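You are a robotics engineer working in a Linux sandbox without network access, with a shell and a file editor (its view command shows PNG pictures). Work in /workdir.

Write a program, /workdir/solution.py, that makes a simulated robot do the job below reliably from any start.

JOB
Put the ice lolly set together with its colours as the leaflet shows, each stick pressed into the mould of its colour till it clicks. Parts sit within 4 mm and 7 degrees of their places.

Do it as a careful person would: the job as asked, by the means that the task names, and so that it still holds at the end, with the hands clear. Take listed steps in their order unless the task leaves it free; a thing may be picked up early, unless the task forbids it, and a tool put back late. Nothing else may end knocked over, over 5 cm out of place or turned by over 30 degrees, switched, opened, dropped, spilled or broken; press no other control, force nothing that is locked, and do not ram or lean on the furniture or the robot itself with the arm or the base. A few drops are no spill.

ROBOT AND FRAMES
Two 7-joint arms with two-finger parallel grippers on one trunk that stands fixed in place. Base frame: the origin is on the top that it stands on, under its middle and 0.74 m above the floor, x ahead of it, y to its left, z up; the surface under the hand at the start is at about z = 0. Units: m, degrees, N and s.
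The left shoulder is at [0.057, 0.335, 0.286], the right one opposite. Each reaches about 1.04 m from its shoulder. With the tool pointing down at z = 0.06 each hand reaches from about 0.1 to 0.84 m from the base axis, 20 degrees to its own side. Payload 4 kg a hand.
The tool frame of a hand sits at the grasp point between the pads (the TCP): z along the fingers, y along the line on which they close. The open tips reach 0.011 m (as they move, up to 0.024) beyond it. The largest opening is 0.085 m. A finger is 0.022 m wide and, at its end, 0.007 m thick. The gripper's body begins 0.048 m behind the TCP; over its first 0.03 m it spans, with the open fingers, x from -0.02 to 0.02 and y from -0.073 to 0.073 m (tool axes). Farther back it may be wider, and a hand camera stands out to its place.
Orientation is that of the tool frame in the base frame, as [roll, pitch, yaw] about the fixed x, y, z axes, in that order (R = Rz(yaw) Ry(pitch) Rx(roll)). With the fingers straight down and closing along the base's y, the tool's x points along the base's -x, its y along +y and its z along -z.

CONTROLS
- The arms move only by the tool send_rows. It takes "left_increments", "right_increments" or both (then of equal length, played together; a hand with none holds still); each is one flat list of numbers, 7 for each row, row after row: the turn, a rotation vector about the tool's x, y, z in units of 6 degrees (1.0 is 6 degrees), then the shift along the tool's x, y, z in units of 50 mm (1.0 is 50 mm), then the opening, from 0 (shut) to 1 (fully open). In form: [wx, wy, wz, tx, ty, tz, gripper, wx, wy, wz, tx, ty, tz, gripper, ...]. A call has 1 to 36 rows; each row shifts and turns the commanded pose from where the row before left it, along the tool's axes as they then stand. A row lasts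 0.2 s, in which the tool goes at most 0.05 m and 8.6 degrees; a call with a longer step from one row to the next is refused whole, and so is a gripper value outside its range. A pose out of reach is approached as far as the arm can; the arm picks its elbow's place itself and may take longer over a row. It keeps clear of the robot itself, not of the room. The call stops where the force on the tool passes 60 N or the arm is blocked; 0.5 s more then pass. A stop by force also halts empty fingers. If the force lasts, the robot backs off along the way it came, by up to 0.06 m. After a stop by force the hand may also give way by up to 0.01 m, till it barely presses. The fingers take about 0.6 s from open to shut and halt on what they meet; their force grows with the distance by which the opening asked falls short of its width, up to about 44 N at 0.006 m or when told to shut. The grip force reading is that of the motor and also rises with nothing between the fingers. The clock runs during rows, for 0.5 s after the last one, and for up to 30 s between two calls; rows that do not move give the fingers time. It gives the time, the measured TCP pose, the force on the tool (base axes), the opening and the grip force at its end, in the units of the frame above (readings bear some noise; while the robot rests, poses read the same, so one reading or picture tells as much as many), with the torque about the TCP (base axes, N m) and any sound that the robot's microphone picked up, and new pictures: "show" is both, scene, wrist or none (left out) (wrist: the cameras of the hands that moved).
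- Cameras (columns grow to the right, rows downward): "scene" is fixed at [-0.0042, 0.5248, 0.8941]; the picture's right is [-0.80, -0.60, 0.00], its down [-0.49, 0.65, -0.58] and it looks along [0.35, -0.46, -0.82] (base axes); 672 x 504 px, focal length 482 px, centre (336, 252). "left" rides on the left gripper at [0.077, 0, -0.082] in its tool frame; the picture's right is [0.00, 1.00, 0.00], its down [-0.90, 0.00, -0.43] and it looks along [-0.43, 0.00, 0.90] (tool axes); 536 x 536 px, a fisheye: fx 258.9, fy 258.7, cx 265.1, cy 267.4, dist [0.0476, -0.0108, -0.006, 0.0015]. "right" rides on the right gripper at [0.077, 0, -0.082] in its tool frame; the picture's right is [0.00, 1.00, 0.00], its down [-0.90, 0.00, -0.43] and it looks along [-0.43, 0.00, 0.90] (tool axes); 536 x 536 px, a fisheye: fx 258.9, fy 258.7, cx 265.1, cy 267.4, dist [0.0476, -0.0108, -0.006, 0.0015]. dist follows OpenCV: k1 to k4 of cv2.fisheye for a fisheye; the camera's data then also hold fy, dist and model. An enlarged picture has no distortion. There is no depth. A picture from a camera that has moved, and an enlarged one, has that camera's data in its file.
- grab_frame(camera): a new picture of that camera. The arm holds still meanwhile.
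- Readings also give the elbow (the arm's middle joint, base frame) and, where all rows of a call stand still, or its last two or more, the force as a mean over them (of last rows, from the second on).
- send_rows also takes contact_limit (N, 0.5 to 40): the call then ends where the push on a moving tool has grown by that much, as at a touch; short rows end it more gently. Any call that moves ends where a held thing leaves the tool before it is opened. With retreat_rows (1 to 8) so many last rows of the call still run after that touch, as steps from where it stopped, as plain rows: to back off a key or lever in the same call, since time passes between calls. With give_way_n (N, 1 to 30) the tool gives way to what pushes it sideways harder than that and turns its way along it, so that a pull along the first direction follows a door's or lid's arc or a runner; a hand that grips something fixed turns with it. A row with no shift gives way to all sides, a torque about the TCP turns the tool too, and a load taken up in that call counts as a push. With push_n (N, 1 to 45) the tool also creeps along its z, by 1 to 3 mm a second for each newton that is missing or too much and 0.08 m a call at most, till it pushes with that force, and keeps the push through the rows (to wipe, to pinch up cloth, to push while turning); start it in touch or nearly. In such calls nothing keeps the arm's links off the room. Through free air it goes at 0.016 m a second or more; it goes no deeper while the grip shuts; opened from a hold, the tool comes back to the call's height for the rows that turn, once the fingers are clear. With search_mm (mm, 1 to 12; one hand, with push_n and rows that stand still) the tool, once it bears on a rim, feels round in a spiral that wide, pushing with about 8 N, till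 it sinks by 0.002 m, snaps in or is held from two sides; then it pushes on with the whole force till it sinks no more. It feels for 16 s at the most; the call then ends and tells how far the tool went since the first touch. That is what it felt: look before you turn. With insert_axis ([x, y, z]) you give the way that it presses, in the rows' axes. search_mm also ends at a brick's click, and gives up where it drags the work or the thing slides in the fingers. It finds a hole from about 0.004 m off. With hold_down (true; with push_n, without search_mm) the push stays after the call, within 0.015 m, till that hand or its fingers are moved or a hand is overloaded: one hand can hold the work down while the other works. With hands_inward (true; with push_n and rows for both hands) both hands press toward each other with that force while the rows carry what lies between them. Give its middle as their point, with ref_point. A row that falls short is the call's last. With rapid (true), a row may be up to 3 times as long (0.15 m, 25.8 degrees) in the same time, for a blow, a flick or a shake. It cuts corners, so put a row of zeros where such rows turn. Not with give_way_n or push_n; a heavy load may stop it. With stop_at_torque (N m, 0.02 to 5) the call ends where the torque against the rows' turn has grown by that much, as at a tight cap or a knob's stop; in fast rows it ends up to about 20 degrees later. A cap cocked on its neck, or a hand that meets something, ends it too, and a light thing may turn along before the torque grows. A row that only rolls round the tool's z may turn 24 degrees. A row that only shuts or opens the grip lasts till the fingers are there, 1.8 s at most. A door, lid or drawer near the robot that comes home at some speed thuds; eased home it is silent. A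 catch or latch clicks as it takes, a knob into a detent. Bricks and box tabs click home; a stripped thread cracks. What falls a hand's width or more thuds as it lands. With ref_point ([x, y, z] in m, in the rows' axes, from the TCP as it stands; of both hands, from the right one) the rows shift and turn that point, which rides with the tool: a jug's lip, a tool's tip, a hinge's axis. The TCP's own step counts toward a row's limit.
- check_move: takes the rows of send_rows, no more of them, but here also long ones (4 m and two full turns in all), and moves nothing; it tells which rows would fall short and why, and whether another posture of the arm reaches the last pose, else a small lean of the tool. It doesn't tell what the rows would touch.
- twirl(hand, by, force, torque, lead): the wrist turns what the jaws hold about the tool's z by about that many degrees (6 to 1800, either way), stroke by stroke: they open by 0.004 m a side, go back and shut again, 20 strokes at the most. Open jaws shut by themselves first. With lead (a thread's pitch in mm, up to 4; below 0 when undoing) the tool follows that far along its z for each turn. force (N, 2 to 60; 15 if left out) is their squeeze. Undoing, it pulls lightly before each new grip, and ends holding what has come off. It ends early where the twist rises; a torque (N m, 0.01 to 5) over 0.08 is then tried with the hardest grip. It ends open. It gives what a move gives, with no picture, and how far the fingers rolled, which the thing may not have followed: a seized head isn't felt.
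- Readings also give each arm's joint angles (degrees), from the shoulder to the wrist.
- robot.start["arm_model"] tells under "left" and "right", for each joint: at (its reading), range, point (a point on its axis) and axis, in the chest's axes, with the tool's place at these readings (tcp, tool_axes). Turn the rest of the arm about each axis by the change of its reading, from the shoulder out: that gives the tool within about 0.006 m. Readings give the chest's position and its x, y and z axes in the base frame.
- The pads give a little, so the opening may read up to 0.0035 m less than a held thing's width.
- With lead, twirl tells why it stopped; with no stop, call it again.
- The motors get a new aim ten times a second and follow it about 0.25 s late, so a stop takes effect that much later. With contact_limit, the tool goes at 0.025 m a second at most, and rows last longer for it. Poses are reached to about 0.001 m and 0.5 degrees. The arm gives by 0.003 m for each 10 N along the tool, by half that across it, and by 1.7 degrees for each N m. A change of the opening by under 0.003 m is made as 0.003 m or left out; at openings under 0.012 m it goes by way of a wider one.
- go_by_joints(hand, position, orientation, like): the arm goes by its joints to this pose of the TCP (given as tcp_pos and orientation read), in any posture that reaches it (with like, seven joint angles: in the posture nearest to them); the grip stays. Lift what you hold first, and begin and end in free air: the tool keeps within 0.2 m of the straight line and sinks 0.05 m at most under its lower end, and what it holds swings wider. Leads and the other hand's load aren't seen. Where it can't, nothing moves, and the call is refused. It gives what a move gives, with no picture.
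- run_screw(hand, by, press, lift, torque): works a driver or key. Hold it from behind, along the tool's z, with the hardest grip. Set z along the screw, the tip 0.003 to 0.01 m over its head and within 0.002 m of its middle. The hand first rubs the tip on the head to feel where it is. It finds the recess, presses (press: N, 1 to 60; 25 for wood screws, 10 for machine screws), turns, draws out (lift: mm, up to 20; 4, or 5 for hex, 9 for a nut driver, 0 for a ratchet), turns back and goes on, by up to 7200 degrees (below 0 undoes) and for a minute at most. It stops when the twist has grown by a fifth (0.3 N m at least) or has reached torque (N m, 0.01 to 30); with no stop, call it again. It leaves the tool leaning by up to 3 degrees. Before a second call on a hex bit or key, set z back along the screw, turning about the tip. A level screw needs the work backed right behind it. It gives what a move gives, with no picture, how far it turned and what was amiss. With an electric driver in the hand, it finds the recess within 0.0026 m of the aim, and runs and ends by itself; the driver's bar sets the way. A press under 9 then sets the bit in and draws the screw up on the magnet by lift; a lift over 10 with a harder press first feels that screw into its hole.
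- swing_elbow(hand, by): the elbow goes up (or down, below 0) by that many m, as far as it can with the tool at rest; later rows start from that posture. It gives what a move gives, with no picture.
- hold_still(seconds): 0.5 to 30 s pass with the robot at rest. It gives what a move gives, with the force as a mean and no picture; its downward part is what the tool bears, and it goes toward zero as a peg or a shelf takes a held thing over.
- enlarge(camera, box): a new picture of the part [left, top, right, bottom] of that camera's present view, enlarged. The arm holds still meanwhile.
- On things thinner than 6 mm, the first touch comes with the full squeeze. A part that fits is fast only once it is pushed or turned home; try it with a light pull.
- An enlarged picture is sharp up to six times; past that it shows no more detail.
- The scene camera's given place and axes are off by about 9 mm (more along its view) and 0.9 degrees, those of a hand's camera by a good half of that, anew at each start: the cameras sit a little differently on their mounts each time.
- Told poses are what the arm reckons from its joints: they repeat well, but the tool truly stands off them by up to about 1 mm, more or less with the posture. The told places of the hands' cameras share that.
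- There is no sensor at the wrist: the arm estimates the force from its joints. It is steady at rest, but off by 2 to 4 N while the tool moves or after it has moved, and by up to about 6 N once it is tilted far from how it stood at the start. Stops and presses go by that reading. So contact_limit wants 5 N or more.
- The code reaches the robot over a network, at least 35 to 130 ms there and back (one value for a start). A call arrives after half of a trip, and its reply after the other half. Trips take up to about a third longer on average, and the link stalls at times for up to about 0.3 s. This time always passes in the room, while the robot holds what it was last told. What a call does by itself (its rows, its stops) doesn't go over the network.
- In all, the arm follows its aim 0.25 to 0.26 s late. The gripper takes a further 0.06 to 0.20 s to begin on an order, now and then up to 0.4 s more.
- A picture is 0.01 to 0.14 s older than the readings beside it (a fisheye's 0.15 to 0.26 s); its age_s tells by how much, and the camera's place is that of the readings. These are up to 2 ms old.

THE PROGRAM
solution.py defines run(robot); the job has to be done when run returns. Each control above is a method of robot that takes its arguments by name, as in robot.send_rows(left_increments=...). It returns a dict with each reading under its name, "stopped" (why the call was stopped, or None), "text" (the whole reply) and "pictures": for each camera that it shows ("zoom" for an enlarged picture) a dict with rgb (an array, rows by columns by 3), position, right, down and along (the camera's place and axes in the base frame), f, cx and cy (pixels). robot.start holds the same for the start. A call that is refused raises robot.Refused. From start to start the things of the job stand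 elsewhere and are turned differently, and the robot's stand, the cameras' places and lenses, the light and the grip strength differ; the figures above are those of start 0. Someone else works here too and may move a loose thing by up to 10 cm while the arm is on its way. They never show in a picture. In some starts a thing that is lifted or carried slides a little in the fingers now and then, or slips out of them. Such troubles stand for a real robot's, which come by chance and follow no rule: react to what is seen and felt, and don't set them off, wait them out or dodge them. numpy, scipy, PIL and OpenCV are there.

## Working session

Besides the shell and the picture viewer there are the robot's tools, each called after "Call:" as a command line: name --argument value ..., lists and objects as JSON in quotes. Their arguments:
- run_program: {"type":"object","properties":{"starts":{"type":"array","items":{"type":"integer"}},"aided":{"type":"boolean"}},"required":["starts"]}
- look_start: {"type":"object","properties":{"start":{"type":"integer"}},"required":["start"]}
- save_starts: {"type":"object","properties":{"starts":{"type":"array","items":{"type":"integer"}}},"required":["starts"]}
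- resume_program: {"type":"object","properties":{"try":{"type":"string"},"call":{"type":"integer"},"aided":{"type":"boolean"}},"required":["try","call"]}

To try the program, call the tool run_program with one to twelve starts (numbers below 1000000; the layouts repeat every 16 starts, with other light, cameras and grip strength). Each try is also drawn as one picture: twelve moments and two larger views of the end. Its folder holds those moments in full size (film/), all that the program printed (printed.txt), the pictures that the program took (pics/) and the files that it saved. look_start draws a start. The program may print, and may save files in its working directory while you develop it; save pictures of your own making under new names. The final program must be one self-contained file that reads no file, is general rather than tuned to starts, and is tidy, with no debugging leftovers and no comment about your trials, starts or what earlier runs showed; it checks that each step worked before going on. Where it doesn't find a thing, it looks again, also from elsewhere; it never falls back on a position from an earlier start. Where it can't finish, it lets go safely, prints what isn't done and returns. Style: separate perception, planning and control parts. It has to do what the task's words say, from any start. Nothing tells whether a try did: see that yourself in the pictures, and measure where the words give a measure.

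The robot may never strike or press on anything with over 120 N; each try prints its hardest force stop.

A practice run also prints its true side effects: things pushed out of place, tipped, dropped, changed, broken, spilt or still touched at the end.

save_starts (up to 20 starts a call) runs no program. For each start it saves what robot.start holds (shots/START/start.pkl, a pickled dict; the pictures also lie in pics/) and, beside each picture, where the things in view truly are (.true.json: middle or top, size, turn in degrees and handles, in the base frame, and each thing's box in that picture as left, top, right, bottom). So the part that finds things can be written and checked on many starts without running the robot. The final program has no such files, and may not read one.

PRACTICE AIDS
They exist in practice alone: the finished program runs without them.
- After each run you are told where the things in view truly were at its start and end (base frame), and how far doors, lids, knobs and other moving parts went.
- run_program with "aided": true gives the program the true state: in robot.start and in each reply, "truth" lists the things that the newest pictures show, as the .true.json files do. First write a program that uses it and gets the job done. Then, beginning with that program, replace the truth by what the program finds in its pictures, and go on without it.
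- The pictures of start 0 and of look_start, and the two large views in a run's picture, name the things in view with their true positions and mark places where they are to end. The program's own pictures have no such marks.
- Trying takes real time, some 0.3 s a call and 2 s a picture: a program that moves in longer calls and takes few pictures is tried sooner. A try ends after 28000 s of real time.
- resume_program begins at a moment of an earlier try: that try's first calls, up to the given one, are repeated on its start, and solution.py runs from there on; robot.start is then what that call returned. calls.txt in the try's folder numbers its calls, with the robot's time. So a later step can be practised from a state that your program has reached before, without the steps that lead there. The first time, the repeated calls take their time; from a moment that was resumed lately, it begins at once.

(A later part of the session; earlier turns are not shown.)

```bash
cd /workdir; cat src/p5_control.py; cat dev/lib.py; cat dev/dbg.py
```

```text
# ======================================================================================
# Control
# ======================================================================================

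LIGHT_PUSH, TOUCH, BUMP = 5.0, 6.0, 14.0


class Arm:
    """One arm with its gripper and camera. `readings` is shared by both arms."""

    def __init__(self, robot, hand, readings):
        self.robot, self.hand, self.readings = robot, hand, readings
        self.mount = Slack(.006, .6)
        self.asked_opening = 1.0
        self.load, self.grip = None, None
        self.heard_click = False

    @property
    def pose(self):
        pose = moved(*self.readings[f'{self.hand}_tcp_pos'])
        pose[:3, :3] = Rotation.from_euler(
            'xyz', self.readings[f'{self.hand}_orientation'], degrees=True).as_matrix()
        return pose

    @property
    def joints(self):
        return np.array(self.readings[f'{self.hand}_joint angles'])

    @property
    def width(self):
        return min(max(self.readings[f'{self.hand}_gripper_width'], 0.0), WIDEST)

    def body(self):
        """The hand with what it holds, in the tool frame."""
        load = self.load.kind.solid.placed(inverse(self.grip.pose)) if self.load else Boxes()
        return gripper(self.width) + load

    def grips(self, width):
        """Whether the shut fingers stand as far apart as a thing of that width holds them."""
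        return max(.0015, width - .006) < self.width < width + .006

    def _note(self, reply):
        self.readings.update({key: value for key, value in reply.items() if key != 'pictures'})
        self.heard_click |= 'snap' in reply['text'] or 'click' in reply['text']
        if self.load:
            self.load.pose = self.pose @ inverse(self.grip.pose)
            if self.width < max(.0015, self.grip.width - .008):
                dropped, self.load, self.grip = self.load, None, None
                dropped.lost = True
                # The fingers may have shut in the part's mouth, where any move aside would drag it along.
                self.feel(moved(z=.05) @ self.pose, BUMP)
                raise Dropped(f'the {dropped.name} slipped out of the {self.hand} hand')
        return reply

    def _send(self, steps, **options):
        rows = [float(number) for step in steps for number in (*step, self.asked_opening)]
        return self._note(self.robot.send_rows(**{f'{self.hand}_increments': rows}, **options))

    def travel(self, stop, linkage):
        """Goes by the joints to a stop; if that is refused, follows the same way in straight steps."""
        orientation = Rotation.from_matrix(stop.pose[:3, :3]).as_euler('xyz', degrees=True)
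        try:
            self._note(self.robot.go_by_joints(hand=self.hand, position=stop.pose[:3, 3].tolist(),
                                               orientation=orientation.tolist(), like=stop.joints.tolist()))
        except self.robot.Refused:
            count = 2 + int(np.abs(stop.joints - self.joints).max() / 15)
            for pose in [*linkage.forward(np.linspace(self.joints, stop.joints, count))[2][1:-1], stop.pose]:
                self.settle(pose, .002)
        if difference(self.pose, stop.pose)[0] > .02:
            raise Trouble(f'the {self.hand} arm was stopped on its way')

    def glide(self, target, stride=0.02, **options):
        """Goes straight to a pose, by a stride and a turn to match in each row."""
        way = inverse(self.pose) @ target
        turn = rotation_vector(way)
        strides = max(length(way[:3, 3]) / stride, math.degrees(length(turn)) / min(5, 1000 * stride), 1)
        count = min(36, math.ceil(strides))
        steps = [(*np.degrees(turn / count) / 6,
                  *Rotation.from_rotvec(-turn * row / count).apply(way[:3, 3]) / count / .05)
                 for row in range(count)]
        return self._send(steps, **options)

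    def settle(self, target, tolerance=0.0003):
        """Glides warily to a pose, and again until the readings agree with it."""
        for _ in range(4):
            distance, angle = difference(self.pose, target)
            if distance < tolerance and angle < 1000 * tolerance or self.feel(target, BUMP, .005)['stopped']:
                break
        if difference(self.pose, target)[0] > .004:
            raise Trouble(f'the {self.hand} arm does not get where it should')

    def feel(self, target, force=TOUCH, stride=.004):
        """Glides slowly to a pose, but only till the hand meets a force."""
        return self.glide(target, stride, contact_limit=force)

    def rise(self, height):
        self.glide(moved(z=height) @ self.pose, .012)

    def open(self, width):
        self.load, self.grip = None, None
        self.asked_opening = min(width / WIDEST, 1.0)
        self._send([np.zeros(6)])

    def shut(self):
        self.asked_opening = 0.0
        self._send([np.zeros(6)] * 2)

    def hold(self, thing, pose):
        """Notes that the fingers hold a thing, which now has that pose."""
        self.load, thing.pose = thing, pose
        self.grip = Grip(inverse(pose) @ self.pose, self.width, self.width, 0)

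    def picture(self):
        return self.robot.grab_frame(camera=self.hand)['pictures'][self.hand]

    def enlargement(self, square):
        return self.robot.enlarge(camera=self.hand, box=square)['pictures']['zoom']


class Body:
    """Both arms, each moved along planned ways."""

    def __init__(self, robot, things):
        readings = dict(robot.start)
        self.arms = {hand: Arm(robot, hand, readings) for hand in SIDE}
        self.planner = Planner(robot.start, self.arms, things)

    def go(self, arm, stop):
        if difference(arm.pose, stop.pose)[0] > .002 or np.abs(arm.joints - stop.joints).max() > 10:
            for waypoint in self.planner.route(arm.hand, stop):
                arm.travel(waypoint, self.planner.linkages[arm.hand])

    def park(self, arm):
        self.go(arm, self.planner.parking[arm.hand])

    def go_alone(self, arm, stop):
        self.park(self.arms[OTHER[arm.hand]])
        self.go(arm, stop)

    def view(self, arm, picture=None):
        blockers = sum(map(self.planner.arm_boxes, self.arms), STAND)
        return View(picture or arm.picture(), arm.mount, blockers)

    def close_views(self, arm, thing):
        """A wide view, and an enlarged one of a thing in it unless that is large enough."""
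        wide = self.view(arm)
        square = wide.square_round(apply(thing.pose, thing.kind.points))
        if square[2] - square[0] > 300:
            return [wide]
        wide.enlarged_for = thing
        return [wide, View(arm.enlargement(square), arm.mount, wide.blockers, wide.gains)]
import glob,pickle,json,sys,time
sys.path.insert(0,'/workdir/dev')
from mont import mont
for f in sorted(glob.glob('/workdir/src/p*.py')): exec(compile(open(f).read(),f,'exec'))
def tool(r,h):
    T=moved(*r[h+'_tcp_pos']);T[:3,:3]=Rotation.from_euler('xyz',r[h+'_orientation'],degrees=True).as_matrix();return T
PAL=np.array([[60,110,105],[0,200,200],[0,0,0],[128,128,128],[200,170,170],[255,255,255],[190,150,100],[255,0,0],[255,130,0],[255,255,0],[0,220,0],[0,60,255],[170,0,220]],np.uint8)
def draw(view,fits,scale=1,crop=None):
    im=cv2.resize(np.clip(view.image,0,255).astype(np.uint8),None,fx=scale,fy=scale,interpolation=cv2.INTER_CUBIC)
    for f in fits:
        p,w,_=outline(view,f.thing.kind,f.pose,3)
        if not len(p): continue
        hid=view.hidden(p,f.others)
        for q,h in zip(view.pixels(p),hid):
            if view.framing(q): cv2.circle(im,tuple(int(z) for z in ((q+.5)*scale-.5)*16),10+2*scale,(0,255,255) if h else (255,0,255),-1,cv2.LINE_AA,4)
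    return im
KINDS={'base':BASE,'end':END,'rack':RACK,'mould':MOULD,'stick':STICK}
CENTRE={'base':.0075,'end':.028,'rack':.0135,'mould':.04,'stick':-.010}
def true_pose(t):
    k=t['name'].split()[-1]
    return moved(*t['centre'])@turned('z',t['yaw'])@turned('x',t['tilt'])@moved(z=-CENTRE[k])
def truths(s):
    out={}
    for c in ('scene','left','right'):
        for t in json.load(open(f'/workdir/shots/{s%16}/pics/000_{c}.true.json'))['things']: out[(t['name'],tuple(t['centre']))]=t
    return list(out.values())
def survey(s):
    S=pickle.load(open(glob.glob(f'/workdir/runs/0[01][09]_start{s}/survey.pkl')[0],'rb'))
    start=pickle.load(open(f'/workdir/shots/{s}/start.pkl','rb'))
    R=dict(start);arms={h:Arm(None,h,R) for h in ('left','right')};P=Planner(start,arms,[]);V=[]
    for d in S:
        R.update(d['R']);h=d['hand']
        v=View(d['pic'],arms[h].mount,STAND+gripper(arms[h].width).placed(arms[h].pose)+P.arm_boxes(OTHER[h]));v.tag=d['tag'];v.hand=h;v.pic=d['pic'];V.append(v)
    return V,arms,P
def true_things(s):
    out=[]
    for t in truths(s):
        w=t['name'].split();k=KINDS[w[-1]];th=Thing(k,{'base':'white','rack':'white','end':'grey'}.get(w[-1],w[0]));th.pose=true_pose(t);th.truth=t;out.append(th)
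    return out
def err(a,b,kind):
    c=moved(z=CENTRE[kind.name])
    return min((difference(a@c,b@r@c) for r in (np.eye(4),HALF_TURN)),key=lambda d:d[1])

def load_views(run,most=10**6,keep=None):
    out=[None];f=open(f'/workdir/runs/{run}/views.pkl','rb');mounts={}
    while len(out)<=most:
        try:d=pickle.load(f)
        except EOFError:break
        if keep and not keep(len(out),d): out.append(None);continue
        v=View.__new__(View);v.told,v.focus,v.centre,v.distortion=d['told'],d['focus'],d['centre'],d['distortion']
        v.mount=mounts.setdefault(d['hand'],Slack(.006,.6));v.mount.shift=d['mount'];v.sway=Slack(.001,.15);v.blockers=Boxes(*d['blockers'])
        v.image=cv2.imdecode(d['image'],1).astype(np.float32);v.gains=d.get('gains',None)
        if v.gains is None:v.gains=balance(v.image)
        v.labels=labelled(v.image*v.gains);v.grain=math.sqrt(max(v.focus[0]/FISHEYE_FOCUS,1.0));v.d=d;v.enlarged_for=None;v.no=len(out);v.hand=d['hand'];v.tool=d['tool'];out.append(v)
    return out
def scene_at(v):
    sc=Scene()
    for t in sc.things:t.pose,t.seated=v.d['things'][t.name];t.lost=t.pose is None
    sc.named={t.name:t for t in sc.things}
    return sc
def ps(p): return '(%.1f %.1f %.1f|%.1f %.1f %.1f)' % (*(p[:3, 3] * 1e3), *Rotation.from_matrix(p[:3, :3]).as_euler('xyz', degrees=True))
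U=np.array([1e3,1e3,1e3,57.3,57.3,57.3]);U7=np.append(U,1)
np.set_printoptions(precision=1,suppress=True,linewidth=200)
def recal(V,n0=13):
    sc=scene_at(V[n0]);S=V[1:13]
    for k in range(2):
        fits=[Fit(t,levelled(t.pose),S,sc.others(t)) for t in sc.landmarks[-3:]]
        adjust(fits,(6,4,3,2,2),[*{v.mount for v in S},*(v.sway for v in S)])
        for f in fits:f.thing.pose=f.pose
def planner_at(v,lay):
    start=pickle.load(open(f'/workdir/shots/{lay%16}/start.pkl','rb'));S=scene_at(v);R=dict(start);arms={h:Arm(None,h,R) for h in SIDE};P=Planner(start,arms,S.things)
    def put(h,pose,j): R[h+'_tcp_pos']=pose[:3,3];R[h+'_orientation']=Rotation.from_matrix(pose[:3,:3]).as_euler('xyz',degrees=True);R[h+'_joint angles']=j
    ld=v.d['load'] and S.named[v.d['load']]
    if ld: keep,ld.pose=ld.pose,None
    P.choose_parking(60);P.put=put
    for h,j in v.d['joints'].items(): put(h,v.tool if h==v.hand else P.linkages[h].forward(j[None])[2][0],j)
    R[v.hand+'_gripper_width']=v.d['width']
    if ld: arms[v.hand].hold(ld,keep)
    return S,P


# ---- development harness ----
import pickle, re, time, traceback
_LOG = open('log.txt', 'w'); _T0 = time.time(); _N = [0]; _STATE = {}
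np.set_printoptions(precision=1, suppress=True, linewidth=200)
def log(*a):
    print('%5.0f' % _STATE.get('t', 0), *a, file=_LOG, flush=True)
def _ps(p):
    return '(%.1f %.1f %.1f|%.1f %.1f %.1f)' % (*(p[:3, 3] * 1e3), *Rotation.from_matrix(p[:3, :3]).as_euler('xyz', degrees=True))
def _draw(view, fits):
    im = np.clip(view.image, 0, 255).astype(np.uint8)
    im = cv2.resize(im, None, fx=2, fy=2, interpolation=cv2.INTER_CUBIC)
    for f in fits:
        p, w, _ = outline(view, f.thing.kind, f.pose, 5)
        if len(p):
            for q, h in zip(view.pixels(p), view.hidden(p, f.others)):
                if view.framing(q): cv2.circle(im, tuple(int(z) for z in ((q + .5) * 2 - .5) * 16), 16, (0, 255, 255) if h else (255, 0, 255), -1, cv2.LINE_AA, 4)
    return im
class _Robot:
    def __init__(s, r): s.r, s.start, s.Refused, s.n = r, r.start, r.Refused, 0
    def __getattr__(s, name):
        def call(**k):
            try: rep = getattr(s.r, name)(**k)
            except s.r.Refused as e:
                log('  REFUSED', name, str(e)[:200]); raise
            s.n += 1; _STATE['t'] = rep.get('time_s', _STATE.get('t', 0))
            h = k.get('hand') or k.get('camera') or ('left' if 'left_increments' in k else 'right')
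            opts = {a: b for a, b in k.items() if a in ('contact_limit', 'push_n', 'search_mm')}
            heard = [l for l in rep['text'].split('\n') if 'heard' in l]
            if name not in ('grab_frame', 'enlarge') and (opts and opts.get('contact_limit') != BUMP or heard or rep.get('stopped') or _STATE.get('all')):
                log('   #%d' % s.n, name[:4], h[0], opts, np.array(rep[h + '_tcp_pos']) * 1e3, 'F', np.array(rep[h + '_contact_force']), 'w%.1f' % (rep[h + '_gripper_width'] * 1e3), re.sub(r'stopped in |\(.* hand\)|;.*|the force on the tool changed by as much as was asked', '', rep.get('stopped') or '')[:90], *heard)
            _STATE['n'] = s.n
            return rep
        return call
def _wrap(cls, name, before=None, after=None):
    old = getattr(cls, name)
    def new(self, *a, **k):
        t = time.process_time()
        if before: before(self, *a, **k)
        r = old(self, *a, **k)
        if after: after(self, r, time.process_time() - t, *a, **k)
        return r
    setattr(cls, name, new)
def _view(self, v, dt, arm, picture=None):
    if isinstance(v, list):
        if len(v) < 2: return
        v = v[1]
    _N[0] += 1; v.no = _N[0]; v.fits = []; _STATE['views'].append(v)
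    for w in _STATE['views'][:-3]:
        _flush(w)
    _STATE['views'] = _STATE['views'][-3:]
    pickle.dump(dict(told=v.told, focus=v.focus, centre=v.centre, distortion=v.distortion, mount=v.mount.shift, gains=v.gains, hand=arm.hand, tool=arm.pose, width=arm.width,
                     blockers=(v.blockers.poses, v.blockers.halves), image=cv2.imencode('.png', np.clip(v.image + .5, 0, 255).astype(np.uint8))[1], load=arm.load and arm.load.name,
                     things={t.name: (t.pose, t.seated) for t in _STATE['scene'].things}, joints={h: a.joints for h, a in self.arms.items()}), _STATE['vf']); _STATE['vf'].flush()
def _flush(v):
    if v.fits: cv2.imwrite('v%03d.jpg' % v.no, _draw(v, v.fits)[..., ::-1], [1, 80])
def _fit(tag):
    def after(self, f, dt, *a, **k):
        if f is None: return log('  ', tag, a[0].name, 'none %.1fs' % dt)
        for v in f.views[-2:]: v.fits.append(f)
        d = difference(f.pose, f.pivot @ f.from_pivot)
        log('  ', tag, f.thing.name, 'v%d' % f.views[-1].no, 'q%.2f f%.2f n%d' % (f.quality, f.firmness, len(f.misses)), _ps(f.pose), 'shift', f.shift * [1e3, 1e3, 1e3, 57.3, 57.3, 57.3, 1], '%.1fs' % dt if dt > .5 else '')
    return after
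_STATE['views'] = []; _STATE['vf'] = open('views.pkl', 'wb')
_wrap(Body, 'view', after=_view); _wrap(Body, 'close_views', after=_view)
_wrap(Scene, 'refit', after=_fit('refit')); _wrap(Scene, 'held_fit', after=_fit('held')); _wrap(Scene, 'best_fit', after=_fit('best'))
_old_fitted = Scene.fitted
def _fitted(self, thing, pose, views, spread=RESTING, *a):
    f = _old_fitted(self, thing, pose, views, spread, *a)
    if not a and spread[0] in (SEATED[0], LOOSE[0] / 3): _fit('seated')(self, f, 0)
    if a and a[0] == (8, 5, 3, 2) and len(f.misses) > 40 and f.shown > .5 and f.quality < .4: _fit('DOUBT')(self, f, 0)
    return f
Scene.fitted = _fitted
def _pinch(th, g):
    return min(range(len(th.kind.pinches)), key=lambda i: abs(th.kind.pinches[i].width - g.width) + length(g.pose[:3, 3] - th.kind.pinches[i].point) / 10)
def _vs(th, v):
    return v and '%s p%d lean%.0f pen%.0f' % (v.hand, _pinch(th, v.grip), angle_between((v.pose @ v.grip.pose)[:3, 2], -UP), v.grip.penalty)
_wrap(Planner, 'transfer', after=lambda s, p, dt, th, *a: th in s.things and log('PLAN #%d' % _STATE['n'], th.name, p and ('%.1f' % p.cost, _vs(th, p.picking), p.handover and _vs(th, p.handover.taking), _vs(th, p.placing)), '%.1fs' % dt))
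_wrap(Scout, 'look_at', before=lambda s, p, *a, **k: log(' look_at', p * 1e3))
_wrap(Scout, 'locate', before=lambda s, t, *a, **k: log('LOCATE', t.name))
_wrap(Handler, 'insert', before=lambda s, arm, goal: log('  insert', _ps(arm.load.pose), 'goal', _ps(goal)), after=lambda s, r, dt, arm, goal: log('  inserted', r, (arm.load.pose[:3, 3] - goal[:3, 3]) * 1e3))
_wrap(Scene, 'calibrate', after=lambda s, r, dt, views: log('  calibrated', [m.shift * [1e3, 1e3, 1e3, 57.3, 57.3, 57.3] for m in {v.mount for v in views}]))
_wrap(Planner, 'drag', after=lambda s, d, dt, th, *a: log('DRAG', th.name, d and (d.hand, d.way * 1e3)))
_wrap(Scout, 'notice_absent', after=lambda s, r, dt, v: r and log('  ABSENT v%d' % v.no, [t.name for t in r]))
_print = print
def print(*a, **k):
    if not k: log('PRINT', *a)
    _print(*a, **k)
_run = run
_wrap(Scene, '__init__', after=lambda s, *a: _STATE.update(scene=s))
def run(robot):
    try:
        _run(_Robot(robot))
    except Exception:
        log(traceback.format_exc()); _print(traceback.format_exc()[-600:])
    for v in _STATE['views']: _flush(v)
    log('END real %.0f cpu %.0f' % (time.time() - _T0, time.process_time()))
```

```bash
cd /workdir; grep -n "PRINT" runs/026_start*/log.txt | cut -c1-170; echo; grep -n "purple stick" runs/026_start60/log.txt | cut -c1-200 | tail -40
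```

```text
runs/026_start48/log.txt:327:  994 PRINT The set is put together.
runs/026_start58/log.txt:316: 1117 PRINT The set is put together.
runs/026_start60/log.txt:213:  741 PRINT Looking everything over: a part has come out of its place.
runs/026_start60/log.txt:381: 1192 PRINT Trying again: the rack is not where it was.
runs/026_start60/log.txt:451: 1422 PRINT Trying again: the purple stick did not go home.
runs/026_start60/log.txt:458: 1423 PRINT Trying again: the rack is not where it was.
runs/026_start60/log.txt:537: 1673 PRINT Trying again: the purple stick did not go home.
runs/026_start60/log.txt:602: 1894 PRINT The set is put together.
runs/026_start61/log.txt:313:  951 PRINT The set is put together.
runs/026_start62/log.txt:45:  175 PRINT Trying again: the second end cannot go in as it is held.
runs/026_start62/log.txt:225:  764 PRINT Trying again: the rack is not where it was.
runs/026_start62/log.txt:325: 1102 PRINT The set is put together.
runs/026_start63/log.txt:213:  733 PRINT Looking everything over: the yellow stick slipped out of the left hand.
runs/026_start63/log.txt:341: 1085 PRINT The set is put together.
runs/026_start64/log.txt:60:  212 PRINT Trying again: the left hand missed the rack.
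runs/026_start64/log.txt:65:  237 PRINT Trying again: the left hand missed the rack.
runs/026_start64/log.txt:70:  262 PRINT Trying again: the right hand missed the rack.
runs/026_start64/log.txt:333: 1132 PRINT The set is put together.
runs/026_start65/log.txt:46:  174 PRINT Looking everything over: the first end slipped out of the right hand.
runs/026_start65/log.txt:63:  216 PRINT Trying again: the first end does not lie as it seemed.
runs/026_start65/log.txt:87:  289 PRINT Trying again: the first end does not lie as it seemed.
runs/026_start65/log.txt:94:  312 PRINT Trying again: the first end does not lie as it seemed.
runs/026_start65/log.txt:243:  732 PRINT Trying again: it is unclear how the orange stick sits in the left hand.
runs/026_start65/log.txt:246:  747 PRINT Trying again: it is unclear how the orange stick sits in the left hand.
runs/026_start65/log.txt:249:  760 PRINT Trying again: it is unclear how the orange stick sits in the left hand.
runs/026_start65/log.txt:278:  863 PRINT Trying again: the orange stick does not sit in its place.
runs/026_start65/log.txt:434: 1374 PRINT The set is put together.
runs/026_start66/log.txt:285:  921 PRINT Trying again: the rack is not where it was.
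runs/026_start66/log.txt:293:  958 PRINT Looking everything over: the green stick slipped out of the right hand.
runs/026_start66/log.txt:372: 1157 PRINT The set is put together.
runs/026_start67/log.txt:57:  208 PRINT Trying again: the rack is not where it was.
runs/026_start67/log.txt:312: 1046 PRINT The set is put together.
runs/026_start68/log.txt:112:  344 PRINT Trying again: the green mould is not where it was.
runs/026_start68/log.txt:165:  515 PRINT Looking everything over: the purple mould slipped out of the right hand.
runs/026_start68/log.txt:209:  625 PRINT Trying again: the orange stick needs another grip.
runs/026_start68/log.txt:290:  914 PRINT Looking everything over: the blue stick slipped out of the left hand.
runs/026_start68/log.txt:428: 1337 PRINT Trying again: the purple stick did not go home.
runs/026_start68/log.txt:496: 1553 PRINT Trying again: the purple stick did not go home.
runs/026_start68/log.txt:594: 1912 PRINT The set is put together.
runs/026_start74/log.txt:93:  331 PRINT Trying again: the red mould cannot go in as it is held.
runs/026_start74/log.txt:199:  698 PRINT Looking everything over: the red stick slipped out of the left hand.
runs/026_start74/log.txt:352: 1173 PRINT The set is put together.

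376: 1192    held purple stick v237 q0.82 f0.98 n94 (376.8 -179.8 154.7|0.0 0.0 128.3) shift [-0.1 -0.2  0.2  0.   0.1 -0.2 -0. ] 
385: 1204 PLAN #763 purple stick ('1.0', None, None, 'right p0 lean1 pen0') 0.1s
386: 1212    held purple stick v241 q0.79 f0.93 n95 (377.6 -182.8 205.2|0.1 -0.2 128.1) shift [ 0.2  0.3 -0.2  0.1 -0.1  0.1  0.2] 
390: 1216    held purple stick v243 q0.81 f0.98 n94 (376.7 -180.6 154.0|-0.1 0.3 128.3) shift [-0.4 -0.2  0.6 -0.   0.1 -0.2 -0. ] 
451: 1422 PRINT Trying again: the purple stick did not go home.
452: 1422 PLAN #914 purple stick ('0.8', None, None, 'right p0 lean1 pen0') 0.1s
453: 1423    held purple stick v245 q0.80 f0.93 n98 (382.8 -188.5 208.1|0.1 1.0 127.6) shift [-0.4 -0.2 -2.7 -0.1  1.2  0.2  0.2] 
463: 1443 LOCATE purple stick
464: 1443    best purple stick v247 q0.59 f0.92 n34 (221.8 97.9 56.0|-0.0 0.0 171.5) shift [-1.8 -2.  -0.   0.  -0.  18.3 -0.1] 1.5s
466: 1449    best purple stick v249 q0.87 f0.95 n162 (221.1 99.2 53.3|-0.2 0.4 -179.8) shift [-0.1 -0.1 -2.3  0.2 -0.4 -0.  -0.4] 0.5s
467: 1449 PLAN #931 purple stick ('1.0', 'right p0 lean0 pen0', None, 'right p0 lean0 pen0') 0.3s
468: 1453    refit purple stick v251 q0.81 f1.00 n137 (220.4 99.3 52.4|0.4 0.6 -179.8) shift [-0.7  0.2 -3.2 -0.6 -0.1  0.   0.1] 
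469: 1458    refit purple stick v253 q0.82 f0.81 n306 (220.5 99.2 53.4|0.3 1.0 -179.7) shift [-0.  -0.1 -2.2  0.1 -0.5  0.1 -0.1] 
471: 1465 PLAN #946 purple stick ('0.9', None, None, 'right p0 lean0 pen0') 0.1s
472: 1470    held purple stick v255 q0.77 f0.93 n94 (379.8 -181.0 203.4|-0.1 -1.1 128.8) shift [-0.3  0.2  1.7  0.  -1.   0.   0.2] 
476: 1473    held purple stick v257 q0.80 f0.97 n94 (380.2 -181.6 155.3|-0.1 0.0 128.2) shift [ 0.1 -0.1  0.   0.1 -0.   0.   0.2] 
537: 1673 PRINT Trying again: the purple stick did not go home.
538: 1673 PLAN #1087 purple stick ('0.7', None, None, 'right p0 lean1 pen0') 0.2s
539: 1673 PLAN #1087 purple stick ('3.1', None, 'left p2 lean53 pen0', 'left p2 lean1 pen0') 9.2s
540: 1717    held purple stick v259 q0.80 f1.00 n98 (500.6 -10.5 127.4|52.7 -0.2 0.2) shift [-1.5 -0.4 -4.  -0.3  0.9  0.1 -0. ] 0.5s
541: 1717    held purple stick v261 q0.88 f0.98 n148 (498.1 -17.3 129.0|51.6 -0.7 0.6) shift [ 2.5 -2.4 -1.2  1.  -7.  -0.7  0.2] 0.5s
542: 1721    held purple stick v263 q0.91 f0.96 n283 (498.2 -16.8 129.1|51.8 -0.3 0.3) shift [-0.1  0.3  0.2 -0.2 -0.1  0.4  0.1] 1.1s
544: 1729    held purple stick v265 q0.71 f1.00 n48 (497.9 -15.7 129.5|52.3 -0.2 -0.4) shift [ 0.1  0.1  3.5  0.7  0.5  0.3 -0.1] 0.5s
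545: 1729 PLAN #1105 purple stick ('0.3', None, None, 'left p2 lean1 pen0') 9.6s
546: 1773    held purple stick v267 q0.68 f1.00 n47 (500.5 -41.0 137.2|106.2 -0.5 -44.9) shift [-0.2  0.9 -2.  -3.6  0.3  0.   0. ] 0.6s
562: 1797 PLAN #1125 purple stick ('4.0', 'left p2 lean1 pen0', 'right p0 lean52 pen0', 'right p0 lean0 pen0') 0.8s
563: 1804    refit purple stick v272 q0.87 f0.96 n187 (500.3 -41.3 12.1|105.1 0.1 -44.4) shift [ 0.4 -1.4 -3.2 -0.6  0.6  0.6  0.3] 
564: 1807    refit purple stick v274 q0.81 f0.76 n369 (501.4 -40.0 14.8|106.0 0.0 -44.4) shift [ 1.1  1.4 -0.7 -0.   0.   0.  -0.4] 
566: 1814 PLAN #1138 purple stick ('3.8', None, 'right p0 lean53 pen0', 'right p0 lean0 pen0') 0.2s
567: 1827    held purple stick v276 q0.70 f1.00 n47 (500.7 -13.9 121.9|53.9 -0.5 0.7) shift [-1.3  0.4  1.1 -0.8  1.5  0.  -0. ] 0.6s
568: 1827    held purple stick v278 q0.84 f0.98 n135 (498.8 -3.8 123.1|49.5 -0.8 0.3) shift [ 7.2 -1.5 -1.   0.1  2.6  0.6  0. ] 
569: 1831    held purple stick v280 q0.74 f0.63 n308 (498.4 -4.6 123.6|49.9 -0.8 0.3) shift [-1.  -0.4  0.2 -0.   0.3 -0.  -0.2] 1.1s
571: 1840    held purple stick v282 q0.80 f0.99 n93 (497.7 -4.7 122.9|50.0 -0.6 0.9) shift [-0.5  0.7  0.4  0.2 -0.5 -0.3  0.1] 0.5s
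572: 1840 PLAN #1158 purple stick ('0.9', None, None, 'right p0 lean1 pen0') 0.2s
573: 1853    held purple stick v284 q0.75 f0.94 n95 (383.6 -182.8 204.4|0.2 -0.3 128.5) shift [-1.  -0.1  0.2  0.   0.2  0.1  0. ] 0.6s
577: 1858    held purple stick v286 q0.76 f0.98 n92 (384.8 -182.5 154.7|-0.1 -0.4 128.9) shift [ 0.2  0.3  0.3 -0.2  0.   0.   0. ] 0.6s
586: 1874    seated purple stick v288 q0.73 f0.86 n139 (384.6 -181.9 82.7|-0.2 0.3 -50.3) shift [ 1.5  0.2 -2.3  0.   0.3  0.4 -0.2] 
587: 1874    seated purple stick v288 q0.82 f0.97 n138 (384.9 -182.3 81.7|-0.2 0.3 -50.3) shift [ 1.8 -0.2 -3.3  0.1  0.4  0.4  0.1] 
600: 1888    seated purple stick v291 q0.74 f0.78 n167 (383.2 -179.5 86.0|0.3 0.2 -50.8) shift [-0.   1.5  1.   0.4 -0.1  0.4 -0.6] 
601: 1888    seated purple stick v291 q0.76 f0.81 n168 (383.2 -179.4 86.3|0.4 0.3 -50.8) shift [-0.   1.6  1.3  0.5 -0.2  0.4 -0.7] 
```

```bash
cd /workdir; sed -n 362,400p runs/026_start60/log.txt | cut -c1-200; echo ...; sed -n 452,480p runs/026_start60/log.txt | cut -c1-200; echo ...; sed -n 572,602p runs/026_start60/log.txt | cut -c1-200
```

```text
 1137    refit purple stick v223 q0.79 f0.88 n161 (556.7 38.7 15.1|106.1 -0.0 -96.2) shift [-0.5 -1.6 -0.5 -0.  -0.1 -0.4 -0.6] 
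 1142    refit purple stick v225 q0.85 f0.86 n289 (556.6 38.6 15.0|106.1 -0.0 -96.2) shift [-0.1 -0.  -0.5 -0.  -0.1 -0.  -0.7] 
 1146    #728 send l {'contact_limit': 6.0} [590.2  30.6  44.3] F [-1.5 -0.2  1.5] w21.6 
 1150 PLAN #730 purple stick ('3.9', None, 'right p0 lean52 pen0', 'right p0 lean0 pen0') 0.2s
 1164    held purple stick v227 q0.66 f0.86 n47 (500.1 -12.7 125.5|49.8 -12.7 8.7) shift [-1.8  0.3  3.8 -0.7 -1.3  1.5 -0.1] 
 1164    held purple stick v229 q0.86 f1.00 n135 (499.2 -7.3 123.4|50.7 -13.0 6.6) shift [ 4.4  0.5 -3.6  4.5  0.8  1.3  0.1] 
 1168    held purple stick v231 q0.74 f0.69 n310 (499.0 -8.1 124.0|50.2 -12.5 6.9) shift [-0.7 -0.4  0.5  0.  -0.5 -0.5 -0.2] 0.7s
 1172    #743 send r {'contact_limit': 6.0} [497.7 -32.7 144.3] F [-1.1 -3.7 -0.1] w33.9 
 1175    held purple stick v233 q0.76 f0.95 n96 (500.2 -7.8 123.6|50.7 -13.1 5.9) shift [-0.5 -0.6  0.6 -0.3 -1.2  0.1  0. ] 
 1175 PLAN #748 purple stick ('1.0', None, None, 'right p0 lean1 pen0') 0.1s
 1188    held purple stick v235 q0.78 f0.94 n95 (378.0 -183.9 204.5|-0.0 -0.1 128.2) shift [ 0.6  0.4 -0.1  0.1  0.1 -0.1  0.2] 
 1188    seated purple mould v235 q0.52 f0.79 n100 (376.8 -181.2 5.0|-0.2 -0.6 -51.8) shift [-1.8  3.2 -0.  -0.6 -0.2  0.  -0.3] 
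 1188    refit rack v235 q0.44 f0.50 n84 (363.3 -108.4 50.7|0.0 -0.0 -52.4) shift [-0.2  3.1  0.  -0.  -0.  -0.6  0.3] 
 1188    seated purple mould v235 q0.52 f0.79 n100 (376.8 -181.2 5.0|-0.2 -0.6 -51.8) shift [-1.8  3.2 -0.  -0.6 -0.2  0.  -0.3] 
 1192    held purple stick v237 q0.82 f0.98 n94 (376.8 -179.8 154.7|0.0 0.0 128.3) shift [-0.1 -0.2  0.2  0.   0.1 -0.2 -0. ] 
 1192    seated purple mould v237 q0.41 f0.67 n92 (376.8 -181.6 4.9|-0.4 -0.3 -52.0) shift [-1.5  2.8 -0.1 -0.5  0.1 -0.2 -0. ] 
 1192    refit rack v237 q0.50 f0.53 n114 (364.7 -110.9 50.7|0.0 0.0 -51.7) shift [ 1.2  0.7  0.   0.  -0.   0.1 -0.1] 
 1192    seated purple mould v237 q0.41 f0.67 n92 (376.8 -181.6 4.9|-0.4 -0.3 -52.0) shift [-1.5  2.8 -0.1 -0.5  0.1 -0.2 -0. ] 
 1192    refit rack v237 q0.50 f0.53 n114 (364.7 -110.9 50.7|0.0 0.0 -51.7) shift [ 1.2  0.7  0.   0.  -0.   0.1 -0.1] 
 1192 PRINT Trying again: the rack is not where it was.
 1192 LOCATE rack
 1192  look_at [ 360. -120.    0.]
 1204    best rack v239 q0.76 f0.82 n469 (363.2 -110.3 50.5|-0.0 0.0 128.1) shift [-6.2  1.3 -0.2  0.  -0.   1.2  0.1] 
 1204 PLAN #763 purple stick ('1.0', None, None, 'right p0 lean1 pen0') 0.1s
 1212    held purple stick v241 q0.79 f0.93 n95 (377.6 -182.8 205.2|0.1 -0.2 128.1) shift [ 0.2  0.3 -0.2  0.1 -0.1  0.1  0.2] 
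 1212    seated purple mould v241 q0.52 f0.79 n104 (377.0 -180.7 4.8|0.3 -0.3 -51.5) shift [-1.4  2.  -0.2 -0.  -0.4  0.4 -0.3] 
 1212    refit rack v241 q0.61 f0.74 n125 (363.0 -109.4 50.7|0.0 0.0 -51.5) shift [-0.2  0.9  0.   0.  -0.   0.4  0.1] 
 1212    seated purple mould v241 q0.51 f0.78 n104 (377.0 -180.7 4.8|0.2 -0.3 -51.4) shift [-1.6  0.9 -0.2 -0.1 -0.3  0.1 -0.3] 
 1216    held purple stick v243 q0.81 f0.98 n94 (376.7 -180.6 154.0|-0.1 0.3 128.3) shift [-0.4 -0.2  0.6 -0.   0.1 -0.2 -0. ] 
 1216    seated purple mould v243 q0.50 f0.71 n89 (376.9 -181.0 4.8|-0.0 -0.1 -52.3) shift [-1.4  0.7 -0.2 -0.1 -0.1 -0.8 -0.1] 
 1216    refit rack v243 q0.53 f0.53 n180 (368.1 -115.9 50.9|0.0 -0.0 -52.0) shift [ 5.1 -6.5  0.2 -0.  -0.  -0.5  0.3] 
 1216    seated purple mould v243 q0.22 f0.62 n106 (382.4 -186.8 4.8|0.5 -0.0 -52.2) shift [-0.8  1.1 -0.2  0.3 -0.5 -0.2 -0.1] 
 1216    refit rack v243 q0.54 f0.49 n173 (368.2 -115.8 50.8|-0.0 -0.0 -52.1) shift [ 0.1  0.   0.1 -0.  -0.  -0.1  0.3] 
 1218   insert (382.3 -188.0 149.6|-0.0 -0.2 128.3) goal (382.6 -188.2 85.0|0.0 0.0 127.9)
 1225    #776 send r {'contact_limit': 6.0} [ 382.3 -188.9  120.5] F [-0.3  1.8  0.4] w12.0 row 7 : 
 1227    #777 send r {'contact_limit': 25} [ 382.8 -188.2  119.1] F [-0.3  0.9 -1.5] w12.0 row 8 : 
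 1230    #778 send r {'contact_limit': 38} [ 383.5 -188.2  117.9] F [0.8 0.4 2. ] w12.0 row 11 : 
 1236    #784 send r {'contact_limit': 6.0} [ 382.7 -188.6  118.1] F [0.  1.7 0.3] w12.0 row 7 : 
 1238    #785 send r {'contact_limit': 25} [ 382.8 -188.2  117.9] F [0.1 0.8 1.6] w12.0 row 7 : 
...
 1422 PLAN #914 purple stick ('0.8', None, None, 'right p0 lean1 pen0') 0.1s
 1423    held purple stick v245 q0.80 f0.93 n98 (382.8 -188.5 208.1|0.1 1.0 127.6) shift [-0.4 -0.2 -2.7 -0.1  1.2  0.2  0.2] 
 1423    seated purple mould v245 q0.40 f0.75 n112 (382.9 -185.7 5.0|-0.2 -0.2 -51.5) shift [ 0.2  2.8  0.  -0.3 -0.   0.7 -0.3] 
 1423    refit rack v245 q0.48 f0.24 n125 (368.8 -115.8 50.7|-0.0 0.0 -52.7) shift [ 0.7  0.   0.  -0.   0.  -0.6  0.1] 
 1423    seated purple mould v245 q0.40 f0.75 n112 (382.9 -185.7 5.0|-0.2 -0.2 -51.5) shift [ 0.2  2.8  0.  -0.3 -0.   0.7 -0.3] 
 1423    refit rack v245 q0.48 f0.24 n125 (368.8 -115.8 50.7|-0.0 0.0 -52.7) shift [ 0.7  0.   0.  -0.   0.  -0.6  0.1] 
 1423 PRINT Trying again: the rack is not where it was.
 1433    #920 send r {'contact_limit': 6.0} [219.9  99.2  83.9] F [-0.8  1.9 -0.3] w12.0 row 23 : 
 1436 LOCATE rack
 1436  look_at [ 360. -120.    0.]
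 1443    best rack v247 q0.82 f0.89 n432 (365.2 -109.1 50.8|-0.0 0.1 128.5) shift [ 3.  -5.3  0.1 -0.1 -0.  -1.5 -0. ] 
 1443 LOCATE purple stick
 1443    best purple stick v247 q0.59 f0.92 n34 (221.8 97.9 56.0|-0.0 0.0 171.5) shift [-1.8 -2.  -0.   0.  -0.  18.3 -0.1] 1.5s
 1443  look_at [221.8  97.9  68. ]
 1449    best purple stick v249 q0.87 f0.95 n162 (221.1 99.2 53.3|-0.2 0.4 -179.8) shift [-0.1 -0.1 -2.3  0.2 -0.4 -0.  -0.4] 0.5s
 1449 PLAN #931 purple stick ('1.0', 'right p0 lean0 pen0', None, 'right p0 lean0 pen0') 0.3s
 1453    refit purple stick v251 q0.81 f1.00 n137 (220.4 99.3 52.4|0.4 0.6 -179.8) shift [-0.7  0.2 -3.2 -0.6 -0.1  0.   0.1] 
 1458    refit purple stick v253 q0.82 f0.81 n306 (220.5 99.2 53.4|0.3 1.0 -179.7) shift [-0.  -0.1 -2.2  0.1 -0.5  0.1 -0.1] 
 1462    #944 send r {'contact_limit': 6.0} [220.   98.8  87.9] F [-0.3  1.9  0.2] w34.4 
 1465 PLAN #946 purple stick ('0.9', None, None, 'right p0 lean0 pen0') 0.1s
 1470    held purple stick v255 q0.77 f0.93 n94 (379.8 -181.0 203.4|-0.1 -1.1 128.8) shift [-0.3  0.2  1.7  0.  -1.   0.   0.2] 
 1470    seated purple mould v255 q0.57 f0.82 n123 (380.2 -181.8 4.7|-0.1 -0.3 -51.2) shift [-0.4 -0.2 -0.3 -0.3 -0.1  0.3 -0.2] 
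 1470    refit rack v255 q0.82 f0.94 n151 (365.3 -109.3 50.7|0.0 0.0 -51.3) shift [ 0.1 -0.2  0.   0.   0.   0.2  0.1] 
 1470    seated purple mould v255 q0.52 f0.78 n123 (380.7 -181.8 4.8|0.2 -0.5 -51.1) shift [-0.6 -0.1 -0.2 -0.3 -0.4  0.2 -0.2] 
 1473    held purple stick v257 q0.80 f0.97 n94 (380.2 -181.6 155.3|-0.1 0.0 128.2) shift [ 0.1 -0.1  0.   0.1 -0.   0.   0.2] 
 1473    seated purple mould v257 q0.51 f0.73 n85 (380.1 -181.1 4.8|-0.0 -0.1 -51.4) shift [-0.7  0.5 -0.2 -0.1 -0.  -0.1  0. ] 
 1473    refit rack v257 q0.57 f0.60 n175 (370.5 -115.4 50.7|-0.0 0.0 -51.3) shift [ 5.2 -6.  -0.   0.   0.  -0.   0.1] 
 1473    seated purple mould v257 q0.22 f0.61 n100 (385.9 -187.1 4.7|0.4 -0.3 -51.0) shift [-0.7  0.4 -0.3  0.  -0.6  0.3  0.1] 
 1473    refit rack v257 q0.57 f0.57 n167 (370.3 -115.3 50.8|0.0 -0.0 -51.5) shift [-0.2  0.1  0.1 -0.  -0.  -0.2  0.3] 
...
 1840 PLAN #1158 purple stick ('0.9', None, None, 'right p0 lean1 pen0') 0.2s
 1853    held purple stick v284 q0.75 f0.94 n95 (383.6 -182.8 204.4|0.2 -0.3 128.5) shift [-1.  -0.1  0.2  0.   0.2  0.1  0. ] 0.6s
 1853    seated purple mould v284 q0.44 f0.76 n109 (384.7 -183.0 4.8|0.3 0.1 -50.3) shift [ 1.3 -1.1 -0.2  0.3 -0.1  0.9 -0.2] 
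 1853    refit rack v284 q0.83 f0.85 n226 (366.8 -110.2 50.6|0.0 -0.0 -51.0) shift [-0.9 -0.2 -0.1 -0.  -0.   0.2  0.7] 
 1853    seated purple mould v284 q0.44 f0.76 n110 (384.8 -182.9 4.8|0.3 0.2 -50.4) shift [ 1.9 -1.  -0.2  0.3 -0.1  0.6 -0.2] 
 1858    held purple stick v286 q0.76 f0.98 n92 (384.8 -182.5 154.7|-0.1 -0.4 128.9) shift [ 0.2  0.3  0.3 -0.2  0.   0.   0. ] 0.6s
 1858    seated purple mould v286 q0.50 f0.73 n90 (384.4 -182.5 5.1|0.1 0.2 -50.6) shift [ 1.7 -0.4  0.1  0.2  0.1  0.3 -0.2] 
 1858    refit rack v286 q0.84 f0.87 n199 (367.4 -109.7 50.6|0.0 -0.0 -50.9) shift [ 0.6  0.6 -0.1  0.  -0.   0.1  0.3] 
 1858    seated purple mould v286 q0.48 f0.73 n90 (384.5 -182.4 5.1|0.1 0.2 -50.6) shift [ 1.  -1.   0.1  0.2  0.   0.3 -0.2] 
 1862   insert (384.1 -182.4 149.8|0.3 -0.1 128.9) goal (384.5 -182.7 85.0|0.0 0.0 129.1)
 1869    #1176 send r {'contact_limit': 6.0} [ 384.1 -182.4  116.3] F [-0.7  3.   5. ] w12.0 
 1871    #1177 send r {'contact_limit': 25} [ 384.5 -182.3  113.3] F [-0.3  2.6  1.8] w12.0 row 8 :  heard: snap
 1871   inserted True [ 1.3  0.  -4.8]
 1874    refit rack v288 q0.78 f0.77 n364 (366.9 -110.1 50.3|0.0 0.1 -50.7) shift [-0.5 -0.5 -0.4  0.1  0.   0.2  0.5] 
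 1874    seated purple stick v288 q0.73 f0.86 n139 (384.6 -181.9 82.7|-0.2 0.3 -50.3) shift [ 1.5  0.2 -2.3  0.   0.3  0.4 -0.2] 
 1874    seated purple stick v288 q0.82 f0.97 n138 (384.9 -182.3 81.7|-0.2 0.3 -50.3) shift [ 1.8 -0.2 -3.3  0.1  0.4  0.4  0.1] 
 1874  look_at [ 366.9 -110.1    5. ]
 1888    refit rack v291 q0.85 f0.89 n677 (367.5 -109.0 51.1|0.0 -0.0 -51.2) shift [ 0.6  1.1  0.4  0.  -0.  -0.4 -0.2] 
 1888    seated red stick v291 q0.82 f0.91 n164 (353.0 -36.8 85.7|0.3 -0.2 -51.7) shift [ 1.1  0.   0.7  0.1 -0.3 -0.6 -0.8] 
 1888    seated red stick v291 q0.82 f0.90 n165 (352.9 -36.8 86.0|0.6 -0.1 -51.9) shift [ 1.   0.1  1.   0.3 -0.5 -0.8 -0.8] 
 1888    seated orange stick v291 q0.83 f0.91 n165 (393.7 -87.6 86.7|0.2 0.1 -50.8) shift [ 0.5  0.7  1.7  0.2 -0.1  0.4 -0.5] 
 1888    seated orange stick v291 q0.81 f0.89 n164 (393.7 -87.6 87.1|0.5 0.2 -50.9) shift [ 0.5  0.6  2.1  0.5 -0.3  0.3 -0.6] 
 1888    seated yellow stick v291 q0.71 f0.84 n158 (434.4 -138.1 85.9|-0.2 -0.0 -51.1) shift [-0.1  1.7  0.9 -0.1  0.1  0.  -0.5] 
 1888    seated yellow stick v291 q0.70 f0.81 n158 (434.3 -137.9 86.1|-0.2 -0.2 -51.1) shift [-0.3  1.8  1.1 -0.3  0.1  0.  -0.5] 
 1888    seated green stick v291 q0.76 f0.79 n168 (302.2 -77.8 85.2|-0.1 -0.4 -50.3) shift [ 1.7  0.6  0.2 -0.4 -0.2  0.8 -0.4] 
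 1888    seated green stick v291 q0.78 f0.81 n167 (302.2 -77.8 85.4|0.1 -0.7 -50.2) shift [ 1.8  0.6  0.4 -0.5 -0.5  0.9 -0.5] 
 1888    seated blue stick v291 q0.76 f0.81 n169 (343.2 -128.3 86.7|0.2 -0.0 -50.8) shift [ 1.4  1.4  1.7  0.1 -0.2  0.3 -0.7] 
 1888    seated blue stick v291 q0.77 f0.81 n169 (343.4 -128.2 87.5|-0.1 -0.1 -50.8) shift [ 1.7  1.5  2.5 -0.1  0.   0.3 -0.8] 
 1888    seated purple stick v291 q0.74 f0.78 n167 (383.2 -179.5 86.0|0.3 0.2 -50.8) shift [-0.   1.5  1.   0.4 -0.1  0.4 -0.6] 
 1888    seated purple stick v291 q0.76 f0.81 n168 (383.2 -179.4 86.3|0.4 0.3 -50.8) shift [-0.   1.6  1.3  0.5 -0.2  0.4 -0.7] 
 1894 PRINT The set is put together.
```

```bash
cd /workdir; cat /tmp/mv.py; python /tmp/mv.py 026_start60 240 241 242 243 256 257
```

```text
import sys;sys.path.insert(0,'/workdir/dev')
from lib import *
N=list(map(int,sys.argv[2:]));V=load_views(sys.argv[1],max(N),keep=lambda n,d:n in N);ims=[]
for n in N:
    im=cv2.resize(np.clip(V[n].image,0,255).astype(np.uint8),(480,480),interpolation=cv2.INTER_AREA);cv2.putText(im,str(n),(5,25),0,.8,(255,255,0),2);ims.append(im)
while len(ims)%4: ims.append(np.zeros_like(ims[0]))
cv2.imwrite('/tmp/m.png',np.vstack([np.hstack(ims[i:i+4]) for i in range(0,len(ims),4)])[...,::-1])
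```

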